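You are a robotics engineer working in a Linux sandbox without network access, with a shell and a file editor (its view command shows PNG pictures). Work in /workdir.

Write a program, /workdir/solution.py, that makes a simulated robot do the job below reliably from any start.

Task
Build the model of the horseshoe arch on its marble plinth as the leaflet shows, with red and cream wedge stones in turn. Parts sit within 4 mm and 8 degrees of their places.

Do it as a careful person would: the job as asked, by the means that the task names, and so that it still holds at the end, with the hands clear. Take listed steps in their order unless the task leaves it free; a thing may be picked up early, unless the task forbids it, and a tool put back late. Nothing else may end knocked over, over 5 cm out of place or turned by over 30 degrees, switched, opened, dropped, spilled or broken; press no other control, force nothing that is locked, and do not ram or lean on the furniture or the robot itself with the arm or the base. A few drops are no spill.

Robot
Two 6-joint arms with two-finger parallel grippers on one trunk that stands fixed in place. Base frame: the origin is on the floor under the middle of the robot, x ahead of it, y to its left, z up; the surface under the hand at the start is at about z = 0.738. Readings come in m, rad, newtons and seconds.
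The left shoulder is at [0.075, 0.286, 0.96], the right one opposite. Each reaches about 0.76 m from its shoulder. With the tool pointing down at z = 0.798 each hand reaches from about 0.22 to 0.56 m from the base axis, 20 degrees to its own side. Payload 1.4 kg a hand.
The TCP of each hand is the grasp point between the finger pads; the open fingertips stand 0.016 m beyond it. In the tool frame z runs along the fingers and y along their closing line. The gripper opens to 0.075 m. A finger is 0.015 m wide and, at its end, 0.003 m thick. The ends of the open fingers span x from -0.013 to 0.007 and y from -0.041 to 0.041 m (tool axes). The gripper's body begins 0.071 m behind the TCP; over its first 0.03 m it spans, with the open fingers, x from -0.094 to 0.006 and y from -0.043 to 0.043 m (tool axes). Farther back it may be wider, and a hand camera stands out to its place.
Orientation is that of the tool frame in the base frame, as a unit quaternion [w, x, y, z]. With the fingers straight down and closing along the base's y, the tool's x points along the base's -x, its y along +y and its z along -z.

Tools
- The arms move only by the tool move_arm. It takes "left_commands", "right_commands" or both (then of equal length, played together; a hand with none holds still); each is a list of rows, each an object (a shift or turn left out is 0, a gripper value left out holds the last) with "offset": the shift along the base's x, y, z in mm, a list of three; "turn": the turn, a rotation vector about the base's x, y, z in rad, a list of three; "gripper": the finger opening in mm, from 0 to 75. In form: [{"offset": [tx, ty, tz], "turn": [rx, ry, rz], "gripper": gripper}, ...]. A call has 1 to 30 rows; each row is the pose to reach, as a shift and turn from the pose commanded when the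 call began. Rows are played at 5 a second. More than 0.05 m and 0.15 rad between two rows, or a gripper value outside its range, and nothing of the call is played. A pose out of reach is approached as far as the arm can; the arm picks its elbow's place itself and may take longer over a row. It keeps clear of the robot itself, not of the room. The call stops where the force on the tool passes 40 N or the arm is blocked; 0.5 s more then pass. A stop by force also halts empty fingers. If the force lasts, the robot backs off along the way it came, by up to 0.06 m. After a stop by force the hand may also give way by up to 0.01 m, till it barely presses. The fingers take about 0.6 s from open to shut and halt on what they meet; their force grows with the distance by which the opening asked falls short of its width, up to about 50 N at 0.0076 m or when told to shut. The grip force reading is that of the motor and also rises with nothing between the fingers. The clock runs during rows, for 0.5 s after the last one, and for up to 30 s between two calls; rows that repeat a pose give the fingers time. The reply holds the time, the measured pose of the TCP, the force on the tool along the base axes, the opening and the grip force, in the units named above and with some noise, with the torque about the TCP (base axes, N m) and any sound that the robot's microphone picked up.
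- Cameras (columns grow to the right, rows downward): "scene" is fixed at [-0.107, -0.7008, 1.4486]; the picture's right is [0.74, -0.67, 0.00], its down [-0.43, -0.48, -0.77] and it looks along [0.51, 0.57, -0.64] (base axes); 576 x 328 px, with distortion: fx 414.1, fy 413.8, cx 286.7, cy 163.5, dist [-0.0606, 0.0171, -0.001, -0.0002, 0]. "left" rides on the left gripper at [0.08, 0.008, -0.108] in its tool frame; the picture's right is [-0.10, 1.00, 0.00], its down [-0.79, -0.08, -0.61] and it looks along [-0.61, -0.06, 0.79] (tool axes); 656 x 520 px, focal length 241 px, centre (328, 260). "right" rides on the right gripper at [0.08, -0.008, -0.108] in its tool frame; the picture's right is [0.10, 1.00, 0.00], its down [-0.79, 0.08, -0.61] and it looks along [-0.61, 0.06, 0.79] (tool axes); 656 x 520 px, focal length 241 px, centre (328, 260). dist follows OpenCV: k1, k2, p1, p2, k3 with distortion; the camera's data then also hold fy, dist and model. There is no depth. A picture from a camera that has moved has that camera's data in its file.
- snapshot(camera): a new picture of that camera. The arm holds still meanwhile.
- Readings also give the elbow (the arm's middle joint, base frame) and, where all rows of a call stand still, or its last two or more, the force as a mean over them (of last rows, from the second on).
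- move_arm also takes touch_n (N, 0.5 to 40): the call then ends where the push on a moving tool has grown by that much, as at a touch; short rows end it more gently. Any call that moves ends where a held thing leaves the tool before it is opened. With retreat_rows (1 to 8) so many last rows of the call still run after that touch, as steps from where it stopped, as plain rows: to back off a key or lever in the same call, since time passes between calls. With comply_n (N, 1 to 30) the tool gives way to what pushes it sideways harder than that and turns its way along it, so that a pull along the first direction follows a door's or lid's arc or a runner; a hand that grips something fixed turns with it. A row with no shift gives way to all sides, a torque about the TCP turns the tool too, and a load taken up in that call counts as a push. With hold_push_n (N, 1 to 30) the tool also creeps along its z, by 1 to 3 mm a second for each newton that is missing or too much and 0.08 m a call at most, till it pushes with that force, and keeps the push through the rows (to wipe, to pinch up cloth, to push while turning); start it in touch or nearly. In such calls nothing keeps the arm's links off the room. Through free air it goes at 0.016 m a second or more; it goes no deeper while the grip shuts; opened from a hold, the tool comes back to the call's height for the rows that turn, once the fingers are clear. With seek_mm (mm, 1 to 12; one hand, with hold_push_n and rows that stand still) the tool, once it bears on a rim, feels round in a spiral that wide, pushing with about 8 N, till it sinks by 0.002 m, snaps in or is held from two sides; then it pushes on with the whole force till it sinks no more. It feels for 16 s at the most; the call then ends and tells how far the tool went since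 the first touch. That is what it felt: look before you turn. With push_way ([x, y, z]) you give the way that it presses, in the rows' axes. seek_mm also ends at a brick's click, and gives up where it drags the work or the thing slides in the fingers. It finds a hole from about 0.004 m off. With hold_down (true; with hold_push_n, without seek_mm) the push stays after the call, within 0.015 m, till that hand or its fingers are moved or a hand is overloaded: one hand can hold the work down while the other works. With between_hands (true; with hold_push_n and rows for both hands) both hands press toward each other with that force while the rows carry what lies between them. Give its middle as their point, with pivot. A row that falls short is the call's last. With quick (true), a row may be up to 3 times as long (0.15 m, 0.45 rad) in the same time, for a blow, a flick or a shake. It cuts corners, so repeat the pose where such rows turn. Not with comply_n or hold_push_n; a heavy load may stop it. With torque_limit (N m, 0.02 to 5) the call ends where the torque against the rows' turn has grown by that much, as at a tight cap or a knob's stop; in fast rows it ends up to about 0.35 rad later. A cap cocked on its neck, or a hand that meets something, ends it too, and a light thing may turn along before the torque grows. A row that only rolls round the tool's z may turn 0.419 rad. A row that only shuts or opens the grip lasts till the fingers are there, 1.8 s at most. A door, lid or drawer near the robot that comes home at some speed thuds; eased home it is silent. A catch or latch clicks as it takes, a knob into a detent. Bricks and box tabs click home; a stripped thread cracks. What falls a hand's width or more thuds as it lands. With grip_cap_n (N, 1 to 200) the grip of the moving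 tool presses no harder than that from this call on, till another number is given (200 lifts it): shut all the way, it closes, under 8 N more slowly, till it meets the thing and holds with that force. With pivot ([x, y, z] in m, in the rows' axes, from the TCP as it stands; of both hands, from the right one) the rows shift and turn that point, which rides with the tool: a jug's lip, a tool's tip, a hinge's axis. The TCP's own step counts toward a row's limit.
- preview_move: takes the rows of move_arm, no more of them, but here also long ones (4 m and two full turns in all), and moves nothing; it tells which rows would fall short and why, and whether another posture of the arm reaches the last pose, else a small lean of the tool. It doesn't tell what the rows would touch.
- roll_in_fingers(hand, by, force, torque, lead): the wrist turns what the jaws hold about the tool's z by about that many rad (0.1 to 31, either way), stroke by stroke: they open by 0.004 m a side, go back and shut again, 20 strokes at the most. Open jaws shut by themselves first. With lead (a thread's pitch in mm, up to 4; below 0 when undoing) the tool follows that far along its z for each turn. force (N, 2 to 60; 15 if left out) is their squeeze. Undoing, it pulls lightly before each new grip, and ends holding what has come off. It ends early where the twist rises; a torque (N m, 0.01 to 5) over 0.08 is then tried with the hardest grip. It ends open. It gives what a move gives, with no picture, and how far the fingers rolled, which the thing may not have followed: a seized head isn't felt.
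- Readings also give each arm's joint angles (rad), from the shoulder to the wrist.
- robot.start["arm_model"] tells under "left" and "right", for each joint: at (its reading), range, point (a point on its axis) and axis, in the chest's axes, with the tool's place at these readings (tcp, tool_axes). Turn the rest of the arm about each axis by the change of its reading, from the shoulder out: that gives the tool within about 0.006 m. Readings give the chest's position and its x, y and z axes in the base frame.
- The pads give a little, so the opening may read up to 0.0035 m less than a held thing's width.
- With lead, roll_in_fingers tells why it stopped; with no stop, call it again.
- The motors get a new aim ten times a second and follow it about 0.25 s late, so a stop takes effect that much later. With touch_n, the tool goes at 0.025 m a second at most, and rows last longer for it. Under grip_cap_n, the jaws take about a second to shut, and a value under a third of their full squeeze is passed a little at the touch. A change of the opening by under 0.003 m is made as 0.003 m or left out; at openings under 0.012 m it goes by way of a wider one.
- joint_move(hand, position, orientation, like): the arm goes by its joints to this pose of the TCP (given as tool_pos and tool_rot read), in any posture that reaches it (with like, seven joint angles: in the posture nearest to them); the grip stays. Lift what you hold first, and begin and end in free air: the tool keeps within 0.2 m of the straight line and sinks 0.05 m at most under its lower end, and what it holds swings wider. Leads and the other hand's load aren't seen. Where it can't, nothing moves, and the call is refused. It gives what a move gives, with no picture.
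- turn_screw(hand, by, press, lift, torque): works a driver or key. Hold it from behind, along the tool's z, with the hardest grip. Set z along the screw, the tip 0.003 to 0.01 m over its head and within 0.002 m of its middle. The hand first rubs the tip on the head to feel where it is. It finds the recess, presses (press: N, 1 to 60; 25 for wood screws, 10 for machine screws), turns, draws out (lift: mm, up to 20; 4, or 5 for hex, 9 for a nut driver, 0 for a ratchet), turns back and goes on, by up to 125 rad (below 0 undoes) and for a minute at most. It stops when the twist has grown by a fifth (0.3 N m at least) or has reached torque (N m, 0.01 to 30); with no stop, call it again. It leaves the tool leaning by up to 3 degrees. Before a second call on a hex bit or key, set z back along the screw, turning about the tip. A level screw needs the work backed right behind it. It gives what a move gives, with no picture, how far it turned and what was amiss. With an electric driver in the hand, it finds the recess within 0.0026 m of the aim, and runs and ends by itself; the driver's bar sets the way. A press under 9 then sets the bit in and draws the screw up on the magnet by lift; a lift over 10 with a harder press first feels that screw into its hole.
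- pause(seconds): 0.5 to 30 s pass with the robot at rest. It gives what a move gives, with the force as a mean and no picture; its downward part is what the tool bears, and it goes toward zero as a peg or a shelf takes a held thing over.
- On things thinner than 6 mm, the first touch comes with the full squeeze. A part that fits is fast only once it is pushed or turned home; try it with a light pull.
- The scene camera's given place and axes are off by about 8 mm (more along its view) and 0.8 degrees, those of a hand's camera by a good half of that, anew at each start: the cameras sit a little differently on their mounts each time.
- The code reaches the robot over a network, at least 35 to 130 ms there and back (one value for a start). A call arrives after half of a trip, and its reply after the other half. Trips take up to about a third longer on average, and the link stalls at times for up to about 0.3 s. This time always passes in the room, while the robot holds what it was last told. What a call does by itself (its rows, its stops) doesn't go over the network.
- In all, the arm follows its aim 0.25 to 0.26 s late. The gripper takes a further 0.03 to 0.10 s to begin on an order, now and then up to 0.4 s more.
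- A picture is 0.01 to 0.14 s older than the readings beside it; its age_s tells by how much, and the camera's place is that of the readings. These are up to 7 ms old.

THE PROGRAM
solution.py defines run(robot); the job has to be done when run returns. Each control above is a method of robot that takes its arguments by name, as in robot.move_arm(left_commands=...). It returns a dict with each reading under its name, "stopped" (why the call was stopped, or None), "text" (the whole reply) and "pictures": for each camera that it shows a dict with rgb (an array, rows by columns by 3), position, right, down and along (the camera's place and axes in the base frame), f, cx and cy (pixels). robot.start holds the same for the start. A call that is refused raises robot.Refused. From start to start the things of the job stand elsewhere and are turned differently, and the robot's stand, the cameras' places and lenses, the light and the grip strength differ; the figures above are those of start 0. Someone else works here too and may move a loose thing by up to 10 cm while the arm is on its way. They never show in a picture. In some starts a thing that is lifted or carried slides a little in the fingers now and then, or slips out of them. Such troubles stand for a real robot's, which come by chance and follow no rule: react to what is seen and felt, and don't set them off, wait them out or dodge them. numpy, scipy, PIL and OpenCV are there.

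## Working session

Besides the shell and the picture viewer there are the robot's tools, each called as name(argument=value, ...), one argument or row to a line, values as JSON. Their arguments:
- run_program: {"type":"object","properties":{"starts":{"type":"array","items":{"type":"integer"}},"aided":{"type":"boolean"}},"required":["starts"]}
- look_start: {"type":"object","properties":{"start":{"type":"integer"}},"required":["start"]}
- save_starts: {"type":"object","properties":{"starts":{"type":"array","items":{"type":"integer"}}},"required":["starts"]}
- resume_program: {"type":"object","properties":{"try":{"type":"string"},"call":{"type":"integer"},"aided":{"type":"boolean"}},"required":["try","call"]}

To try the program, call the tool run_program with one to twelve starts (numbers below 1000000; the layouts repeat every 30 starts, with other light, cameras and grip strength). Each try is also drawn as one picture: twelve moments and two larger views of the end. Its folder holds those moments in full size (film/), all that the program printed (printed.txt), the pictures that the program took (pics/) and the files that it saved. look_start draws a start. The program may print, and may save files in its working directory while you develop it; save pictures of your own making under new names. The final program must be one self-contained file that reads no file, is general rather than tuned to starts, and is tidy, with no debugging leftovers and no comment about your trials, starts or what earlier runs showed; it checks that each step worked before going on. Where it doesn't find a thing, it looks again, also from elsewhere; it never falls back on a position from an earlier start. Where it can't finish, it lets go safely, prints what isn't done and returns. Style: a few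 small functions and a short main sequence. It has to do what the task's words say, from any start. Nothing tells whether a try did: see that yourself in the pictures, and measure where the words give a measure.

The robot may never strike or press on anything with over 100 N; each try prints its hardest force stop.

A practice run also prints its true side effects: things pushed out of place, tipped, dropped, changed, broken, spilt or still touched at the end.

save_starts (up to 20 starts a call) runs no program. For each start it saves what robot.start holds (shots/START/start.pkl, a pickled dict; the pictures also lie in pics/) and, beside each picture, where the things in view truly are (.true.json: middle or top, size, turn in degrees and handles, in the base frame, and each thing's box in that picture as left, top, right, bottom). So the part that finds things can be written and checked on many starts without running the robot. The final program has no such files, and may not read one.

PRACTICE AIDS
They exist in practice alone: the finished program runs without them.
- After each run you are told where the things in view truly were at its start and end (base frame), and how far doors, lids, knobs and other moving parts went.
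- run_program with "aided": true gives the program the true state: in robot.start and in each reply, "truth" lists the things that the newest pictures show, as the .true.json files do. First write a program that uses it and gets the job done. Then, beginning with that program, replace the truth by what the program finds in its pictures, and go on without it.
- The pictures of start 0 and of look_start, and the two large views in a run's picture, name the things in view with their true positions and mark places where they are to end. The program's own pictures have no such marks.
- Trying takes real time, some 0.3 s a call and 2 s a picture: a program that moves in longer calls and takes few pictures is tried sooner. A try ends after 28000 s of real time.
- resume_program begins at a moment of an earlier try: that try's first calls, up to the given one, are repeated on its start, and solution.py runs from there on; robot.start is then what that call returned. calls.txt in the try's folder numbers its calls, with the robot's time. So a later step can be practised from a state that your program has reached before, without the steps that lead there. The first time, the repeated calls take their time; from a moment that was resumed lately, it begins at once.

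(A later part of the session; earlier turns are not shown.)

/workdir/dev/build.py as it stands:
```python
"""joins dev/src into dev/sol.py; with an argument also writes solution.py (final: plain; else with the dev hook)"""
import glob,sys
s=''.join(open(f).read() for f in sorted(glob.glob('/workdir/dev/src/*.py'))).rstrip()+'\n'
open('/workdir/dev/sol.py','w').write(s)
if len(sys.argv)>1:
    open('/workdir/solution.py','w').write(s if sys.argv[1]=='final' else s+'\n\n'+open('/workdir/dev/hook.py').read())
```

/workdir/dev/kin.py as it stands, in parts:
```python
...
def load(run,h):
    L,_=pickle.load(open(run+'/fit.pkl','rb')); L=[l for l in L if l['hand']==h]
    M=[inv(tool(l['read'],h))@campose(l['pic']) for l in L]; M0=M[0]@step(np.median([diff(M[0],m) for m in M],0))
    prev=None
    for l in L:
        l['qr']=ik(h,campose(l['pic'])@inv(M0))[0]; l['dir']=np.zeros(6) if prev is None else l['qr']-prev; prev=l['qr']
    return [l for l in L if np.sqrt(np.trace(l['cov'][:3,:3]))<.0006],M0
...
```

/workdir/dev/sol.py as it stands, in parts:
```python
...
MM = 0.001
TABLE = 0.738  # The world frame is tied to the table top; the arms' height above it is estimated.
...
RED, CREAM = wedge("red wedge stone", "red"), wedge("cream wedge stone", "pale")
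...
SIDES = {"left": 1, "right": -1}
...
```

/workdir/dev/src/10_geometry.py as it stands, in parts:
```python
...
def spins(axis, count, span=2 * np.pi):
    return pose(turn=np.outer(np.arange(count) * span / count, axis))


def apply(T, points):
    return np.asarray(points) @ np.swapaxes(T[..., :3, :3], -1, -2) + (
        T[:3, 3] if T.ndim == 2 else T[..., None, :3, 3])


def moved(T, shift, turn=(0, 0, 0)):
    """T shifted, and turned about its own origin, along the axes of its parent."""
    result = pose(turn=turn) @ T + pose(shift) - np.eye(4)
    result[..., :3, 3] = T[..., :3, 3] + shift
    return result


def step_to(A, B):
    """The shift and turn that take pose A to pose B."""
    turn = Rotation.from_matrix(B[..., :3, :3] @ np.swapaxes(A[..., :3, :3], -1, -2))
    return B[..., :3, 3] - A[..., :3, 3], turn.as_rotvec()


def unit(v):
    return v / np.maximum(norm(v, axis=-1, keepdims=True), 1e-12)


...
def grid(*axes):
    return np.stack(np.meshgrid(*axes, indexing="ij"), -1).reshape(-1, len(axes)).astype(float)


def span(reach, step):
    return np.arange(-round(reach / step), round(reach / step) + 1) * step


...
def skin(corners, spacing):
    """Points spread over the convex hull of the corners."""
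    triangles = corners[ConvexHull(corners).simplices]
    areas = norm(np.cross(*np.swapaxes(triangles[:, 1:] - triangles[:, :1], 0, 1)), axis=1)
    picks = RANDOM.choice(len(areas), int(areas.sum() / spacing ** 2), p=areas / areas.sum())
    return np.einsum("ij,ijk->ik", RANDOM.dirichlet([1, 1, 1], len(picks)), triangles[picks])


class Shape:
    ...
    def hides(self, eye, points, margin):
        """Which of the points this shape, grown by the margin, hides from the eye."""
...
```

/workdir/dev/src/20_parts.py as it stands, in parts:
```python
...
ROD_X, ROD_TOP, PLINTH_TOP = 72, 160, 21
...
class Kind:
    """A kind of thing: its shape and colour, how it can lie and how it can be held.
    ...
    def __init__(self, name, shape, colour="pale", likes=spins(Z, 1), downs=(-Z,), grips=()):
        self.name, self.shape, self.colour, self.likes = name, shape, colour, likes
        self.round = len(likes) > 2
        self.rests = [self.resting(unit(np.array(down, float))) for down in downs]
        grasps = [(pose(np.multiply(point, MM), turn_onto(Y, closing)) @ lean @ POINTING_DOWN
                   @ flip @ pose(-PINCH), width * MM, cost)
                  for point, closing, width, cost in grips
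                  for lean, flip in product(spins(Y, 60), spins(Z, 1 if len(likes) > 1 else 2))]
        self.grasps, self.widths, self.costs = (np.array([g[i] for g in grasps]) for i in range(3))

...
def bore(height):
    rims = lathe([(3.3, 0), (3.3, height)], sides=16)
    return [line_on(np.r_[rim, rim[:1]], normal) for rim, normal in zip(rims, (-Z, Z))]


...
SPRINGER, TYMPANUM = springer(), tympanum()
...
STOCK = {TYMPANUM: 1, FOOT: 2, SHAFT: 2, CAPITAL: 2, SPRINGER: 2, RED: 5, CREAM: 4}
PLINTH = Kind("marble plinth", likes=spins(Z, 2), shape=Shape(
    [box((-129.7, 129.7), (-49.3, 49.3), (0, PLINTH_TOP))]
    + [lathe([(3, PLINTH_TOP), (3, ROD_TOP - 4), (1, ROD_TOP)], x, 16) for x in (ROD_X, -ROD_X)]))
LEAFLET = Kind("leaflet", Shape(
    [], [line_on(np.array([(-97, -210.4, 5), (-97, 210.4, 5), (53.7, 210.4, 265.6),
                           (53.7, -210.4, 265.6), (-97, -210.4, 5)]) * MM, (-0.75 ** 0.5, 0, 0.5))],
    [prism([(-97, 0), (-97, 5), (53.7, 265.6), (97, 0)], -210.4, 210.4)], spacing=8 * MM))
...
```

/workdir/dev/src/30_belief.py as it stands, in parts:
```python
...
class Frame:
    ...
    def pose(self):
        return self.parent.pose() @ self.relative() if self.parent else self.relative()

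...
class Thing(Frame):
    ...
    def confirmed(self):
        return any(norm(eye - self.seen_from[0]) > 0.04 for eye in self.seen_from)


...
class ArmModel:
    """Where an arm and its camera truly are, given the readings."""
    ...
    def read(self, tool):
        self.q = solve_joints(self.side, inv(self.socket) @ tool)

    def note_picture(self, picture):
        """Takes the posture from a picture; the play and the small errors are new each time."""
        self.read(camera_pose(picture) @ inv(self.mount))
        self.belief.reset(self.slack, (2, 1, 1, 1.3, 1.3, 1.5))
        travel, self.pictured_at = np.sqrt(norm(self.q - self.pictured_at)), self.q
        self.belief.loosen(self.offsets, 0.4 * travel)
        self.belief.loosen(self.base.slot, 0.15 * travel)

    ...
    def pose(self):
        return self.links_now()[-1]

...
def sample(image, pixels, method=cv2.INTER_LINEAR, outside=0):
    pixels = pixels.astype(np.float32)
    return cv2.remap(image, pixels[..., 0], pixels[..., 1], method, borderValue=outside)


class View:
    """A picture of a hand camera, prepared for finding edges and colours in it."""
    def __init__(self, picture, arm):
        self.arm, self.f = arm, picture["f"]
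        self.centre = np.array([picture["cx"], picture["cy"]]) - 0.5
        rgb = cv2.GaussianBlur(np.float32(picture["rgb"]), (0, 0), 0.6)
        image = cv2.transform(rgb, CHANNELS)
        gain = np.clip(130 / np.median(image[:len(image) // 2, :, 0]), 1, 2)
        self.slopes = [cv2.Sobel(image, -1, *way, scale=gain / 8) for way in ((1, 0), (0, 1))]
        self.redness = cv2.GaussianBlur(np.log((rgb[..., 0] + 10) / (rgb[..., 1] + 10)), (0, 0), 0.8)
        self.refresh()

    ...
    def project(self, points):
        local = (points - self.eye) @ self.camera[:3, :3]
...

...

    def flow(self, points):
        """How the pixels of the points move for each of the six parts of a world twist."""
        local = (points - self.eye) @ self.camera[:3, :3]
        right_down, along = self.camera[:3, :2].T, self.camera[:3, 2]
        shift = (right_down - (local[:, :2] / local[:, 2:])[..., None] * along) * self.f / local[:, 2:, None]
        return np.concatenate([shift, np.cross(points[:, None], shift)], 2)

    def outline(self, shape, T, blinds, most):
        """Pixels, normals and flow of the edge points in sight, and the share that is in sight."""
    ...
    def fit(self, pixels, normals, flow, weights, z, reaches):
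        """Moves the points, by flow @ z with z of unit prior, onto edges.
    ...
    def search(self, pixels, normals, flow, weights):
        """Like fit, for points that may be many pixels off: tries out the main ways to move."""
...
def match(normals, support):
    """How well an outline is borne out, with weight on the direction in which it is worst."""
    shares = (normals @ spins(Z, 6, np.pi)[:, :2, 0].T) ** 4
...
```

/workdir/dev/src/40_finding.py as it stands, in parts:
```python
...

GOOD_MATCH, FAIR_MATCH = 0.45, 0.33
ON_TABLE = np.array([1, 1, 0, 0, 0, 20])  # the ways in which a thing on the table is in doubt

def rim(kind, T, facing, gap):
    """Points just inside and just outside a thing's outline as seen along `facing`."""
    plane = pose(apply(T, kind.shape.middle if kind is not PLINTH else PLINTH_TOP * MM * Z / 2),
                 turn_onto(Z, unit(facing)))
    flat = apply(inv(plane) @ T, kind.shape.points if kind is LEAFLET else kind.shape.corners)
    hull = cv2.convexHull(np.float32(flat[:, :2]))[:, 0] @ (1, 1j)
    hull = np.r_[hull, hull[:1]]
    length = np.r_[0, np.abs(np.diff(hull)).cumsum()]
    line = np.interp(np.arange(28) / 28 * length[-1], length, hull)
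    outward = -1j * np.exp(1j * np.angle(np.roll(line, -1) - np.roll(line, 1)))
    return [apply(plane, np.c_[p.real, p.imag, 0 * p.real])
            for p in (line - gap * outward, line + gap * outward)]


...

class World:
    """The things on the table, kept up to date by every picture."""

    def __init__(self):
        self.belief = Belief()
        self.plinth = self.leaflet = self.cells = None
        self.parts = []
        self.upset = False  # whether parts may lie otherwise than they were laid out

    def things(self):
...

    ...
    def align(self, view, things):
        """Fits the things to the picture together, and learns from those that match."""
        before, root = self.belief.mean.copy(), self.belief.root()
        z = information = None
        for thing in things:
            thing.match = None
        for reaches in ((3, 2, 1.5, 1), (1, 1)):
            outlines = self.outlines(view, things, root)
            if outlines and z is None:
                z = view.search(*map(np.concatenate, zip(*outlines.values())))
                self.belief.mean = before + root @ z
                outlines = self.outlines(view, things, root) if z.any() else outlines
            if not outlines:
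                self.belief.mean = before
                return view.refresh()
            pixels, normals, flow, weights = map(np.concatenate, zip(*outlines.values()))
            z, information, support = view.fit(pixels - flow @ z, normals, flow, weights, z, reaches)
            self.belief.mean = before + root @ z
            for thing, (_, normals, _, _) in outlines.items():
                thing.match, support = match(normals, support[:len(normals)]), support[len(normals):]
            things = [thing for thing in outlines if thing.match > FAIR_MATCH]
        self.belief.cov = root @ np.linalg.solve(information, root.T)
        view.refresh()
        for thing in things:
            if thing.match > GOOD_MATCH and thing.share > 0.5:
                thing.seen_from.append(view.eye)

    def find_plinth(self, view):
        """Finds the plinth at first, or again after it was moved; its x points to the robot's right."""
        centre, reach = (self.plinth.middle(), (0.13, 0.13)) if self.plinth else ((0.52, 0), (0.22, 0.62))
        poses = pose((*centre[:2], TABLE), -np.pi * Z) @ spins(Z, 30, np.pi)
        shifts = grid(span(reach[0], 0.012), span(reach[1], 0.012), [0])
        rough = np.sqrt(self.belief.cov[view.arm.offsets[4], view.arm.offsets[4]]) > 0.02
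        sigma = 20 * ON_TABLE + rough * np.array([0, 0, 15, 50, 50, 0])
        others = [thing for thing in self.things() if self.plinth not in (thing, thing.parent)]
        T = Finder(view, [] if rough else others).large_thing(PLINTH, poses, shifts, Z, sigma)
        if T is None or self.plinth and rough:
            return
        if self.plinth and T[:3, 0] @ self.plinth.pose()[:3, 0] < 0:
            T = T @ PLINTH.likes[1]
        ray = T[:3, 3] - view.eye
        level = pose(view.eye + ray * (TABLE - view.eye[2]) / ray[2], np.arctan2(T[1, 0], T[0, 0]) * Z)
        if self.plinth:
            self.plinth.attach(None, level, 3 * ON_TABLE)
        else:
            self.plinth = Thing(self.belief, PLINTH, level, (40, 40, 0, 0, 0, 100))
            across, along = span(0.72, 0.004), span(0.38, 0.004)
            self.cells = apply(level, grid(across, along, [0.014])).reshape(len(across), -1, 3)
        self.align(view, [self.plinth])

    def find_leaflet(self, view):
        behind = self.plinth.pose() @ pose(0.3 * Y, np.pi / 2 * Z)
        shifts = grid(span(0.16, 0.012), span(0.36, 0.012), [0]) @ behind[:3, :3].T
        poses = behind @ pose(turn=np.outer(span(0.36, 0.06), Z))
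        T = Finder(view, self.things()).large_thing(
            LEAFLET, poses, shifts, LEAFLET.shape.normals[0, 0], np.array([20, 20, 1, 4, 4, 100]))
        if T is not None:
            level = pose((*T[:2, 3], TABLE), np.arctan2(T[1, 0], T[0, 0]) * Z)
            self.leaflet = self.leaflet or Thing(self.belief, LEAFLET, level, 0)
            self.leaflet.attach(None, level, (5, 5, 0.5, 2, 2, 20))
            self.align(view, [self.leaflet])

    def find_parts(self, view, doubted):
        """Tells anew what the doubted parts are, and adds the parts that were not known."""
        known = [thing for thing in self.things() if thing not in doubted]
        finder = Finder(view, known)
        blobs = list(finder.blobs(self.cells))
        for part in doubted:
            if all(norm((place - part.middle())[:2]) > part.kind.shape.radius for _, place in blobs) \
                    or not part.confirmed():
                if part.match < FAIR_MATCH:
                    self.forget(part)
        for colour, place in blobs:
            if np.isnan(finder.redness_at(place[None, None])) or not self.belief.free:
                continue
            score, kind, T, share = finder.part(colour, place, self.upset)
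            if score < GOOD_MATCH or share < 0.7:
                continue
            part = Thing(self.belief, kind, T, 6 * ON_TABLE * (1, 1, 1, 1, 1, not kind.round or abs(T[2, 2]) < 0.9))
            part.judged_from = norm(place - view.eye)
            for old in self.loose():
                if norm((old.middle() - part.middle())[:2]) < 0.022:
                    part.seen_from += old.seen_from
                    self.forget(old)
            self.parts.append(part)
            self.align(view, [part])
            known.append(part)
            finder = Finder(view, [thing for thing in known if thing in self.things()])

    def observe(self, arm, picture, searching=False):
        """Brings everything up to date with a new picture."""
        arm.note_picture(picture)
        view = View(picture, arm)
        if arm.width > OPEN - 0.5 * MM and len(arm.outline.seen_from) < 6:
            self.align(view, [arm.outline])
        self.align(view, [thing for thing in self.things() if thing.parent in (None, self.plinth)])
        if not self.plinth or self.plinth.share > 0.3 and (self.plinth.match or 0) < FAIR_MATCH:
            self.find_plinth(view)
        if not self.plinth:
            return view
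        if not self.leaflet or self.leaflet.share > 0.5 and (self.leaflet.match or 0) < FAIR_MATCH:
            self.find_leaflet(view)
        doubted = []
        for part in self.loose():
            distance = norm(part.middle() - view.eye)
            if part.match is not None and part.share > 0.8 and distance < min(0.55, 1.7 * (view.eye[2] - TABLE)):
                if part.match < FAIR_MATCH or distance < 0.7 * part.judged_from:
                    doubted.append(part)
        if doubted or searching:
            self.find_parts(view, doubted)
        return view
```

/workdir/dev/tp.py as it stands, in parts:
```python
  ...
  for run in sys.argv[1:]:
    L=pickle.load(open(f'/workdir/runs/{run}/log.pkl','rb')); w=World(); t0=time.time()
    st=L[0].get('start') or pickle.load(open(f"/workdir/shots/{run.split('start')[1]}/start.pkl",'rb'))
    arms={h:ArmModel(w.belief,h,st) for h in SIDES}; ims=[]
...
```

```bash
cd /workdir/dev && export OMP_NUM_THREADS=1; (python tp.py 010_start{36,37,41,43,44} 007_start4 2>&1 | tail -8 ) & python tp.py 010_start{46,51,55} 007_start{9,12} 2>&1 | tail; wait
```

```text
010_start46 9s 18 leaflet [-1.5 25.1] [] err 1.3 extra [('cre', True), ('red', True), ('red', True)] 
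010_start51 10s 19 leaflet [-8.5 25. ] [] err 1.9 extra [('cre', True), ('col', False), ('red', True)] 
010_start55 10s 18 leaflet [ 1.5 27. ] [] err 2.3 extra [('red', True), ('cre', True), ('red', True)] 
007_start9 25s 19 leaflet [-16.1  16.7] [] err 3.9 extra [('cre', True), ('red', True), ('red', True), ('col', False)] 
007_start12 15s 18 leaflet [ 9.6 28.8] [] err 3.7 extra [] 
010_start36 10s 18 leaflet [-8.2 29. ] ['springer block', 'cream wedge stone'] err 4.8 extra [('cre', True), ('red', True)] 
010_start37 11s 13 leaflet [ 3.  26.6] ['column foot', 'column shaft', 'springer block', 'cream wedge stone'] err 2.1 extra [('red', True), ('red', True), ('cre', True)] MISS column foot [0.406, -0.789]; MISS column shaft [0.514, -0.61]; MISS springer block [0.335, -0.822]; MISS cream wedge stone [0.397, -0.617]; MISS cream wedge stone [0.387, -0.702]
010_start41 11s 18 leaflet [15.8 17.5] ['springer block'] err 3.8 extra [('cre', True), ('red', True)] 
010_start43 10s 18 leaflet [ 7.3 27.3] [] err 1.8 extra [('cre', True), ('red', True)] 
010_start44 10s 18 leaflet [-11.4  27.4] ['springer block'] err 6.7 extra [('red', True), ('cre', True), ('red', True)] WRONG springer block as cream wedge stone 0.40
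007_start4 17s 18 leaflet [-2.4 19.5] [] err 4.7 extra [('red', True), ('red', True), ('cre', True)] 
```

```bash
cd /workdir/dev && export OMP_NUM_THREADS=1; python tp.py 010_start37 >/dev/null; cp ../tmp/p0.png ../tmp/b.png; python tp.py 010_start44 > /dev/null; python - <<'E'
import cv2,numpy as np
cv2.imwrite('/workdir/tmp/a.png',np.vstack([cv2.imread('/workdir/tmp/b.png')[:380],cv2.imread('/workdir/tmp/p1.png')[:380]]))
E
```

```text
(no output)
```

View /workdir/tmp/a.png

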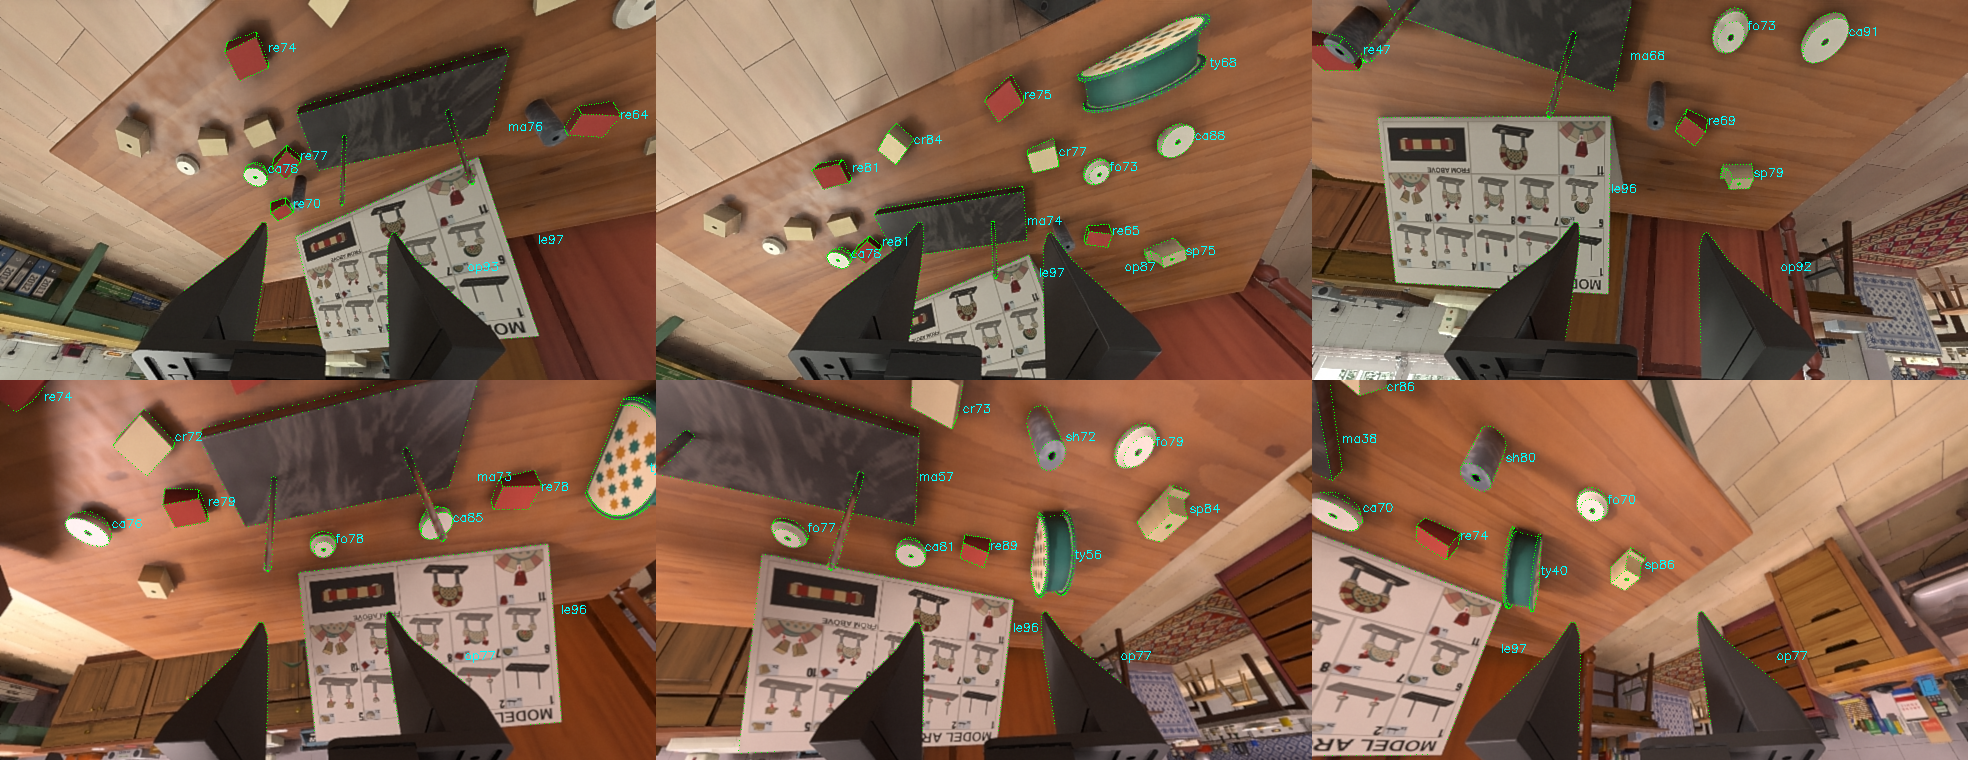

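```bash
cd /workdir/dev && export OMP_NUM_THREADS=1; python - <<'E'
import re
p='src/40_finding.py'; s=open(p).read()
a=s.index('def rim('); b=s.index('class World')
s=s[:a]+'''def rim(kind, T, gap):
    """Points just inside and just outside the large face of the plinth or the leaflet."""
    plane = pose(*FACES[kind])
    a = np.arange(28) * 2 * np.pi / 28
    square = np.c_[np.cos(a), np.sin(a), 0 * a]
    square /= np.abs(square).max(1, keepdims=True)
    half = np.abs(apply(inv(plane), kind.shape.points)).max(0)
    return [apply(T @ plane, square * (half + step)) for step in (-gap, gap)]


class Finder:
    """Looks in one picture for things that stand on the table and are not known yet."""

    def __init__(self, view, known):
        self.view, self.blinds, self.redness = view, [], view.redness.copy()
        sizes = np.array([norm(view.slopes[0] * c + view.slopes[1] * s, axis=2)
                          for c, s in np.float32(spins(Z, 8, np.pi)[:, :2, 0])])
        sizes = (sizes - np.roll(sizes, 4, 0)).clip(min=0) ** 2
        self.edges = np.array([cv2.dilate(size / (size + 25), np.ones((3, 3))) for size in sizes])
        for shape, T in view.arm.blinds() + [(thing.kind.shape, thing.pose()) for thing in known]:
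            self.cover(shape, T)

    def cover(self, shape, T):
        """Takes what a known shape hides out of the search."""
        self.blinds.append((shape, inv(T)))
        covered = np.zeros(self.redness.shape, np.uint8)
        for piece in shape.pieces:
            corners = np.int32(self.view.project(apply(T, piece)).clip(-9999, 9999))
            cv2.fillConvexPoly(covered, cv2.convexHull(corners), 1)
        covered = cv2.dilate(covered, np.ones((5, 5))) > 0
        self.redness[covered], self.edges[:, covered] = np.nan, 0.3

    def redness_at(self, points):
        return sample(self.redness, self.view.project(points), outside=np.nan)

    def refine(self, kind, T, sigma, stages):
        """Fits a pose to the edges; gives the match, the pose and the share that is in sight."""
        middle = apply(T, kind.shape.middle)
        blinds = [(shape, back) for shape, back in self.blinds if shape.hides(
            apply(back, self.view.eye), apply(back, middle[None]), kind.shape.radius)[0]]
        twists = np.eye(6)
        twists[:3, 3:] = np.cross(middle, np.eye(3)).T
        for reaches in stages:
            pixels, normals, flow, share = self.view.outline(kind.shape, T, blinds, 140)
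            if len(pixels) < 20:
                return 0, T, 0
            z, _, support = self.view.fit(pixels, normals, flow @ twists * sigma * 1e-3, 0.3, np.zeros(6), reaches)
            shift, turn = (z * sigma * 1e-3).reshape(2, 3)
            T = pose(middle + shift, turn) @ pose(-middle) @ T
        return match(normals, support) / kind.clearness, T, share

    def large_thing(self, kind, poses, shifts, sigma):
        """The best fit of the plinth or the leaflet among the shifted poses, or None."""
        guesses = []
        for T in poses:
            inner, outer = (self.redness_at(p + shifts[:, None]) for p in rim(kind, T, 16 * MM))
            contrast = np.tanh((outer - inner).clip(min=0) / 0.2) * np.clip((0.45 - inner) / 0.15, 0, 1)
            scores = np.nan_to_num(contrast, nan=0.3).mean(1)
            guesses += [(scores[i], moved(T, shifts[i])) for i in np.argsort(-scores)[:2]]
        guesses.sort(key=lambda guess: -guess[0])
        fits = [self.refine(kind, T, sigma, [(8, 6, 4), (4, 3, 2), (2, 1, 1)]) for _, T in guesses[:10]]
        fits = [fit for fit in fits if fit[0] > GOOD_MATCH and fit[2] > (0.6 if kind is PLINTH else 0.4)]
        return max(fits, key=lambda fit: fit[0])[1] if fits else None

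    def blobs(self, cells):
        """Colours and places of the spots that differ from the table; cells is a 2-D grid."""
        redness = np.where(self.view.within_range(cells), self.redness_at(cells), np.float32("nan"))
        disc = cv2.getStructuringElement(cv2.MORPH_ELLIPSE, (19, 19))
        table = cv2.morphologyEx(np.nan_to_num(redness), cv2.MORPH_CLOSE, disc)
        table = cv2.morphologyEx(table, cv2.MORPH_OPEN, disc)
        spots = {"teal": redness < -0.2,
                 "pale": (redness < table - 0.07) & (redness < 0.36) & (table > 0.15),
                 "red": (redness > table + 0.06) & (redness > 0.48)}
        for colour, spot in spots.items():
            depth = cv2.GaussianBlur(cv2.distanceTransform(np.uint8(spot), cv2.DIST_L2, 5), (0, 0), 1)
            peaks = (depth > 1.2) & (depth == cv2.dilate(depth, np.ones((7, 7))))
            for i in np.argsort(-depth[peaks])[:20]:
                yield colour, cells[peaks][i]

    def slide(self, kind, T, reach):
        """Slides a pose over the table to where most edges agree with it."""
        pixels, normals, flow, _ = self.view.outline(kind.shape, T, [], 60)
        if len(pixels) < 20:
            return 0, T
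        shifts = grid(span(reach, reach / 10), span(reach, reach / 10), [0])
        u, v = np.rint(pixels[..., None] + flow[..., :3] @ shifts.T).astype(int).transpose(1, 0, 2)
        way = np.rint(np.arctan2(normals[:, 1], normals[:, 0]) * 8 / np.pi).astype(int)[:, None] % 8
        scores = self.edges.take(np.ravel_multi_index((way, v, u), self.edges.shape, "clip")).mean(0)
        return scores.max(), moved(T, shifts[scores.argmax()])

    def has_colour(self, kind, T):
        inside = apply(T, 0.7 * kind.shape.skin[::20] + 0.3 * kind.shape.middle)
        redness = self.redness_at(inside[None])
        agrees = redness > 0.46 if kind.colour == "red" else redness < 0.38
        return agrees.sum() > 0.4 * np.isfinite(redness).sum()

    def part(self, colour, place, any_rest):
        """The part that explains a blob best, as (match, kind, pose, share in sight)."""
        fits = [(0, None, None, 0)]
        for kind in (kind for kind in STOCK if kind.colour == colour):
            for i, rest in enumerate(kind.rests if any_rest else kind.rests[:1]):
                headings = spins(Z, 1 if kind.round and abs(rest[2, 2]) > 0.9 else 24)
                guesses = [self.slide(kind, T, 0.06 if kind is TYMPANUM else 0.03)
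                           for T in pose(place * (1, 1, 0)) @ headings @ rest]
                guesses.sort(key=lambda guess: -guess[0])
                for T in (T for score, T in guesses[:8] if score > 0.36 * kind.clearness):
                    score, T, share = self.refine(kind, T, 8 * ON_TABLE, [(3, 2, 2), (1.5, 1, 1)])
                    if self.has_colour(kind, T):
                        fits.append((score * (0.92 if i else 1) * share ** 0.3, kind, T, share))
        return max(fits, key=lambda fit: fit[0])


'''+s[b:]
s=s.replace('GOOD_MATCH, FAIR_MATCH = 0.45, 0.33','GOOD_MATCH, FAIR_MATCH = 0.55, 0.42\nFACES = {PLINTH: (PLINTH_TOP * MM * Z / 2, 0 * Y), LEAFLET: ((-0.0217, 0, 0.1353), -np.pi / 3 * Y)}')
s=s.replace('''            known.append(part)
            finder = Finder(view, [thing for thing in known if thing in self.things()])
''','''            finder.cover(kind.shape, part.pose())
''').replace('''        known = [thing for thing in self.things() if thing not in doubted]
        finder = Finder(view, known)''','''        finder = Finder(view, [thing for thing in self.things() if thing not in doubted])''')
s=s.replace('shifts, Z, sigma)','shifts, sigma)').replace('shifts, LEAFLET.shape.normals[0, 0], np','shifts, np')
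s=s.replace('''                thing.match, support = match(normals, support[:len(normals)]), support[len(normals):]
''','''                thing.match = match(normals, support[:len(normals)]) / thing.kind.clearness
                support = support[len(normals):]
''').replace('distance < min(0.55, 1.7 * (view.eye[2] - TABLE))','view.within_range(part.middle(), 0.85)')
open(p,'w').write(s)
p='src/30_belief.py'; s=open(p).read()
s=s.replace('''    def flow(self''','''    def within_range(self, points, share=1):
        """Whether points of the table are near and steep enough to tell parts apart there."""
        return norm(points - self.eye, axis=-1) < share * min(0.62, 2 * (self.eye[2] - TABLE))

    def flow(self''')
open(p,'w').write(s)
p='src/20_parts.py'; s=open(p).read()
s=s.replace('''        self.round = len(likes) > 2
''','''        self.round = len(likes) > 2
        self.clearness = {"teal": 0.75, "black": 0.9}.get(colour, 1)  # dark things show fewer edges
''').replace('Kind("marble plinth", likes','Kind("marble plinth", colour="black", likes')
open(p,'w').write(s)
E
python build.py; (python tp.py 010_start{32,36,37,41,43,44} 007_start4 2>&1 | tail -8 ) & python tp.py 010_start{46,51,55} 007_start{9,12} 2>&1 | tail; wait
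```

```text
010_start46 14s 18 leaflet [-1.5 25.1] [] err 1.4 extra [('cre', True), ('red', True), ('red', True)] 
010_start51 10s 18 leaflet [-8.5 25. ] [] err 1.9 extra [('cre', True), ('red', True)] 
010_start55 10s 18 leaflet [ 1.5 27. ] [] err 2.2 extra [('red', True), ('cre', True), ('red', True)] 
007_start9 30s 18 leaflet [-16.1  16.7] [] err 3.9 extra [('cre', True), ('red', True), ('red', True)] 
007_start12 16s 18 leaflet [ 9.6 28.8] [] err 3.6 extra [] 
010_start32 9s 18 leaflet [-13.   21.8] [] err 1.4 extra [('red', True), ('cre', True), ('red', True)] 
010_start36 9s 19 leaflet [-7.5 29.1] ['springer block'] err 4.2 extra [('red', True), ('cre', True), ('red', False)] 
010_start37 12s 18 leaflet [ 3.  26.6] [] err 2.5 extra [('red', True), ('red', True), ('cre', True)] 
010_start41 11s 19 leaflet [15.8 17.5] [] err 4.2 extra [('cre', False), ('cre', True), ('red', True)] 
010_start43 11s 18 leaflet [ 7.3 27.3] [] err 1.8 extra [('cre', True), ('red', True)] 
010_start44 10s 18 leaflet [-11.5  27.4] ['springer block'] err 2.6 extra [('red', True), ('cre', True), ('red', True)] 
007_start4 18s 18 leaflet [-2.4 19.5] [] err 4.7 extra [('red', True), ('red', True), ('cre', True)] 
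```

```bash
cd /workdir/dev && export OMP_NUM_THREADS=1; cat > tp2.py <<'E'
"""per-picture detection rates against the replay's final world"""
from tp import *
from collections import defaultdict
M=defaultdict(list); R=defaultdict(lambda:[0,0,0,0]); FP=[]; crops=[]
for run in sys.argv[2:]:
    L=pickle.load(open(f'/workdir/runs/{run}/log.pkl','rb')); w=World()
    st=L[0].get('start') or pickle.load(open(f"/workdir/shots/{run.split('start')[1]}/start.pkl",'rb'))
    arms={h:ArmModel(w.belief,h,st) for h in SIDES}
    order=[5,4,3,2,1,0,6,7,8,14,13,12,11,10,9,15,16,17] if run[:3]=='010' else range(len(L))
    if run=='010_start37': order=[9,10,11,12,13,14,15,16,17,6,5,4,3,2,1,0,7,8]
    for i in order: w.observe(arms[L[i]['hand']],L[i]['pic'],True)
    for i in list(order)[:30]:
        l=L[i]; arms[l['hand']].note_picture(l['pic']); v=View(l['pic'],arms[l['hand']]); w.align(v,w.things())
        for t in w.things():
            if t.match is not None and t.share>(.8 if t in w.parts else .3) and (t not in w.parts or v.within_range(t.middle(),.85) and t.confirmed()): M[t.kind.name].append(t.match)
        f=Finder(v,w.things())
        for c,p in f.blobs(w.cells):
            r=f.part(c,p,False)
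            if r[3]>.7: FP.append(r[0])
        f=Finder(v,[w.plinth,w.leaflet]); B=list(f.blobs(w.cells))
        for t in w.parts:
            if t.match is None or t.share<.95 or not v.within_range(t.middle(),.85) or not t.confirmed(): continue
            rs=[f.part(c,p,False) for c,p in B if norm(p-t.middle())<t.kind.shape.radius+.015 and c==t.kind.colour]
            if not rs: k=1
            else:
                r=next((r for r in rs if r[0]>GOOD_MATCH),None)
                k=2 if r is None else 0 if r[1] is t.kind and min(norm(step_to(r[2]@s,t.pose())[1]) for s in t.kind.likes)<.2 else 3
            R[t.kind.name][k]+=1
            if k:
                u=v.project(t.middle()).astype(int); im=cv2.resize(np.pad(l['pic']['rgb'][...,::-1],((40,40),(40,40),(0,0)))[u[1]:u[1]+80,u[0]:u[0]+80],(160,160)); cv2.putText(im,f'{k} {t.match:.2f}'+(f' {r[1].name[:3]}{r[0]:.2f}' if k==3 else ''),(2,12),0,.45,(255,255,0)); crops.append(im)
np.set_printoptions(precision=2)
for k in M: print(k,np.percentile(M[k],[0,2,10,50]),'ok,noseed,low,wrong',R[k])
print('FP',len(FP),np.sort(FP)[-8:])
crops=crops[:36]; crops+=[np.zeros((160,160,3),np.uint8)]*(-len(crops)%12)
if crops: cv2.imwrite(f'/workdir/tmp/{sys.argv[1]}.png',np.vstack([np.hstack(crops[i:i+12]) for i in range(0,len(crops),12)]))
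E
(python tp2.py b 010_start{32,36,37,41,43,44} 2>&1 | tail -12 ) & python tp2.py c 010_start{51,55} 007_start{9,4} 2>&1 | tail -12; wait; python -c "
import cv2,numpy as np
cv2.imwrite('/workdir/tmp/a.png',np.vstack([cv2.imread('/workdir/tmp/b.png'),cv2.imread('/workdir/tmp/c.png')]))"
```

```text
marble plinth [0.57 0.61 0.67 0.76] ok,noseed,low,wrong [0, 0, 0, 0]
leaflet [0.51 0.69 0.79 0.93] ok,noseed,low,wrong [0, 0, 0, 0]
cream wedge stone [0.54 0.57 0.65 0.76] ok,noseed,low,wrong [123, 0, 0, 0]
red wedge stone [0.48 0.56 0.66 0.77] ok,noseed,low,wrong [140, 0, 2, 0]
springer block [0.54 0.63 0.71 0.79] ok,noseed,low,wrong [40, 0, 0, 1]
column foot [0.61 0.62 0.67 0.74] ok,noseed,low,wrong [56, 0, 0, 0]
tympanum panel [0.63 0.63 0.65 0.88] ok,noseed,low,wrong [14, 1, 4, 0]
column shaft [0.61 0.66 0.71 0.8 ] ok,noseed,low,wrong [35, 16, 6, 1]
column capital [0.7  0.7  0.75 0.8 ] ok,noseed,low,wrong [49, 0, 0, 0]
FP 157 [0.5  0.51 0.52 0.54 0.54 0.54 0.54 0.54]
marble plinth [0.58 0.63 0.68 0.76] ok,noseed,low,wrong [0, 0, 0, 0]
leaflet [0.49 0.56 0.72 0.88] ok,noseed,low,wrong [0, 0, 0, 0]
cream wedge stone [0.47 0.63 0.7  0.79] ok,noseed,low,wrong [158, 0, 1, 0]
red wedge stone [0.48 0.56 0.6  0.74] ok,noseed,low,wrong [180, 0, 1, 0]
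column capital [0.64 0.72 0.75 0.81] ok,noseed,low,wrong [58, 0, 0, 0]
column foot [0.65 0.68 0.7  0.75] ok,noseed,low,wrong [42, 0, 0, 0]
tympanum panel [0.71 0.73 0.77 0.83] ok,noseed,low,wrong [11, 0, 2, 0]
column shaft [0.67 0.71 0.74 0.83] ok,noseed,low,wrong [35, 8, 8, 0]
springer block [0.68 0.68 0.71 0.81] ok,noseed,low,wrong [54, 0, 0, 1]
FP 234 [0.49 0.49 0.49 0.51 0.53 0.55 0.57 0.6 ]
```

View /workdir/tmp/a.png

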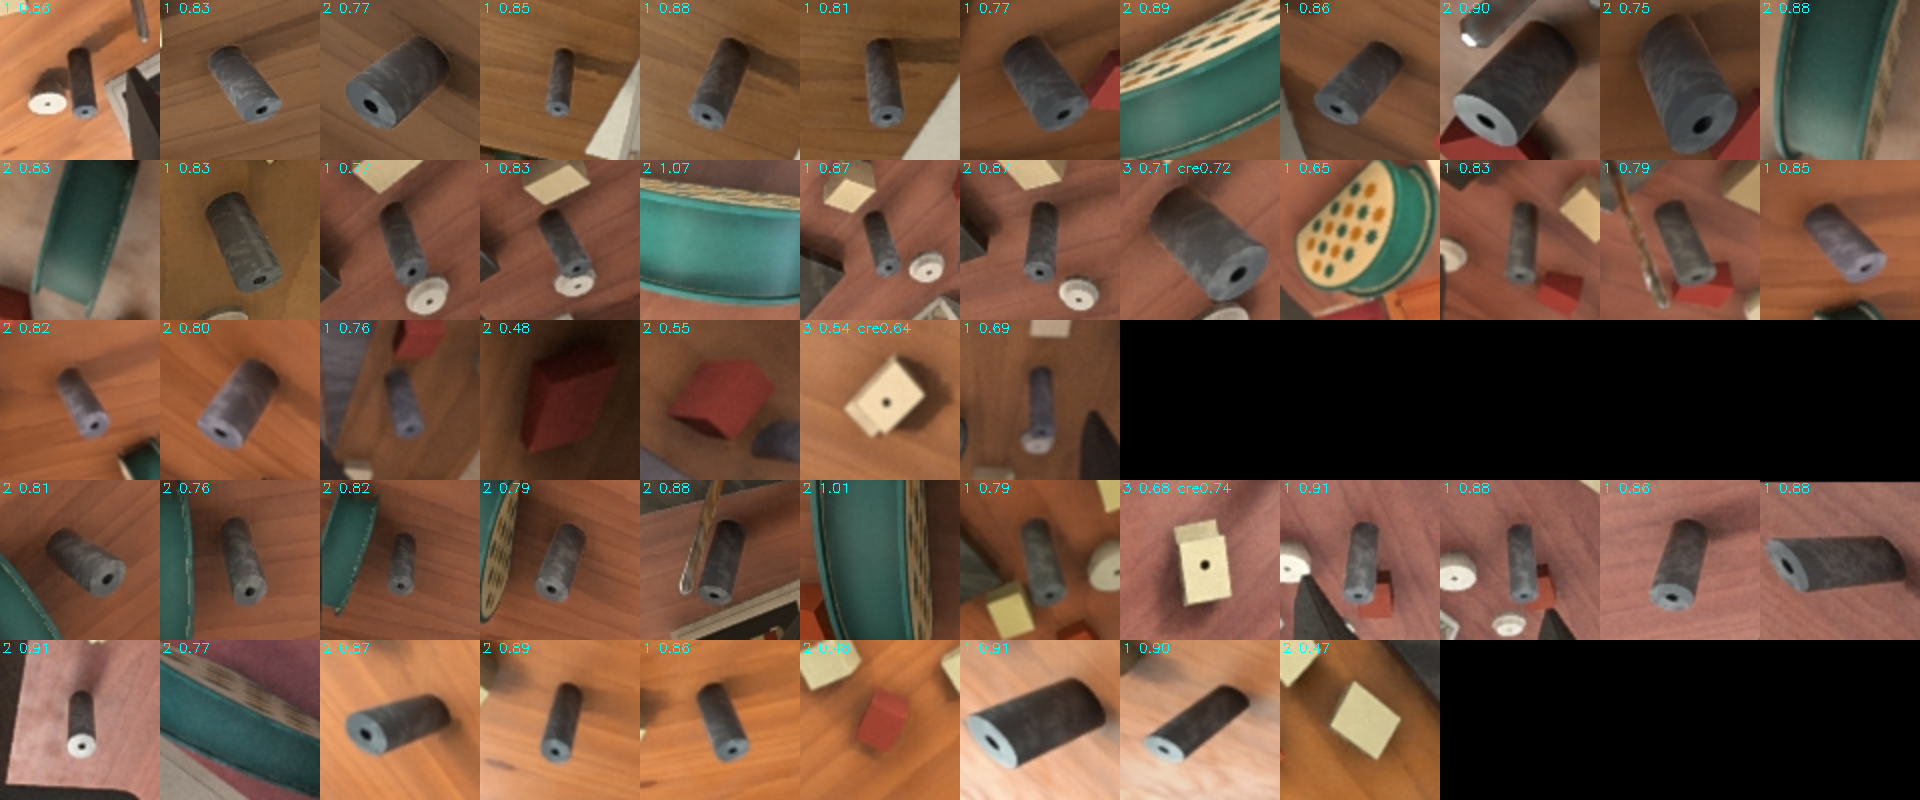

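```bash
cd /workdir/dev && export OMP_NUM_THREADS=1; python - <<'E'
p='src/40_finding.py'; s=open(p).read()
a=s.index('    def has_colour'); b=s.index('class World')
s=s[:a]+'''    def looks_like(self, kind, T):
        """Whether the colour fits, and whether a cream stone's top is bright and has no bore."""
        inside = apply(T, 0.6 * kind.shape.skin[::4] + 0.4 * kind.shape.middle)
        redness = self.redness_at(inside[None])
        agrees = redness > 0.46 if kind.colour == "red" else redness < 0.38
        if kind is CREAM:
            top = grid(span(7 * MM, MM), span(7 * MM, MM), [T[2, 3] - TABLE]) + T[:3, 3]
            light = sample(self.view.light, self.view.project(top[None]))
            if light.min() < 0.6 * max(np.median(light), 1):
                return False
        return agrees.sum() > 0.4 * np.isfinite(redness).sum()

    def part(self, colour, place, any_rest):
        """The part that explains a blob best, as (match, kind, pose, share in sight)."""
        fits, ray = [(0, None, None, 0)], place - self.view.eye
        for kind in (kind for kind in STOCK if kind.colour == colour):
            for i, rest in enumerate(kind.rests if any_rest else kind.rests[:1]):
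                middle = place + ray * (apply(rest, kind.shape.middle)[2] - place[2]) / ray[2]
                headings = spins(Z, 1 if kind.round and abs(rest[2, 2]) > 0.9 else 24)
                guesses = [self.slide(kind, T, max(0.03, kind.shape.radius * 0.9))
                           for T in pose(middle * (1, 1, 0)) @ headings @ rest]
                guesses.sort(key=lambda guess: -guess[0])
                for T in (T for score, T in guesses[:8] if score > 0.36 or kind is TYMPANUM):
                    stages = [(8, 6, 4)] * (kind is TYMPANUM) + [(3, 2, 2), (1.5, 1, 1)]
                    score, T, share = self.refine(kind, T, 8 * ON_TABLE, stages)
                    if self.looks_like(kind, T):
                        fits.append((score * (0.92 if i else 1) * share ** 0.3, kind, T, share))
        return max(fits, key=lambda fit: fit[0])


'''+s[b:]
s=s.replace('"teal": redness < -0.2','"teal": redness < -0.17')
open(p,'w').write(s)
p='src/30_belief.py'; s=open(p).read()
s=s.replace('''        gain = np.clip(130 / np.median(image[:len(image) // 2, :, 0]), 1, 2)
''','''        usual = np.median(image[:len(image) // 2, :, 0])
        gain, self.light = np.clip(130 / usual, 1, 2), image[..., 0] / usual
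''')
open(p,'w').write(s)
p='tp2.py'; s=open(p).read()
s=s.replace("norm(p-t.middle())<t.kind.shape.radius+.015","norm(np.cross(p-t.middle(),unit(p-v.eye)))<t.kind.shape.radius")
open(p,'w').write(s)
E
python build.py; (python tp2.py b 010_start{32,36,37,41,43,44} 2>&1 | tail -8 ) & python tp2.py c 010_start{51,55} 007_start{9,4} 2>&1 | tail -8; wait
```

```text
cream wedge stone [0.54 0.57 0.65 0.76] ok,noseed,low,wrong [123, 0, 0, 0]
red wedge stone [0.48 0.56 0.65 0.77] ok,noseed,low,wrong [140, 0, 2, 0]
springer block [0.54 0.63 0.71 0.79] ok,noseed,low,wrong [40, 0, 1, 0]
column foot [0.61 0.62 0.67 0.74] ok,noseed,low,wrong [56, 0, 0, 0]
tympanum panel [0.63 0.63 0.65 0.88] ok,noseed,low,wrong [19, 0, 0, 0]
column shaft [0.61 0.66 0.72 0.8 ] ok,noseed,low,wrong [56, 0, 1, 1]
column capital [0.7  0.71 0.74 0.8 ] ok,noseed,low,wrong [49, 0, 0, 0]
FP 151 [0.51 0.52 0.52 0.54 0.54 0.54 0.54 0.55]
cream wedge stone [0.47 0.63 0.7  0.79] ok,noseed,low,wrong [158, 0, 1, 0]
red wedge stone [0.48 0.56 0.6  0.74] ok,noseed,low,wrong [179, 1, 1, 0]
column capital [0.63 0.72 0.74 0.81] ok,noseed,low,wrong [58, 0, 0, 0]
column foot [0.65 0.68 0.7  0.75] ok,noseed,low,wrong [42, 0, 0, 0]
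tympanum panel [0.71 0.73 0.77 0.82] ok,noseed,low,wrong [13, 0, 0, 0]
column shaft [0.68 0.71 0.74 0.83] ok,noseed,low,wrong [51, 0, 0, 0]
springer block [0.68 0.68 0.72 0.81] ok,noseed,low,wrong [55, 0, 0, 0]
FP 229 [0.46 0.48 0.49 0.49 0.49 0.51 0.53 0.55]
```

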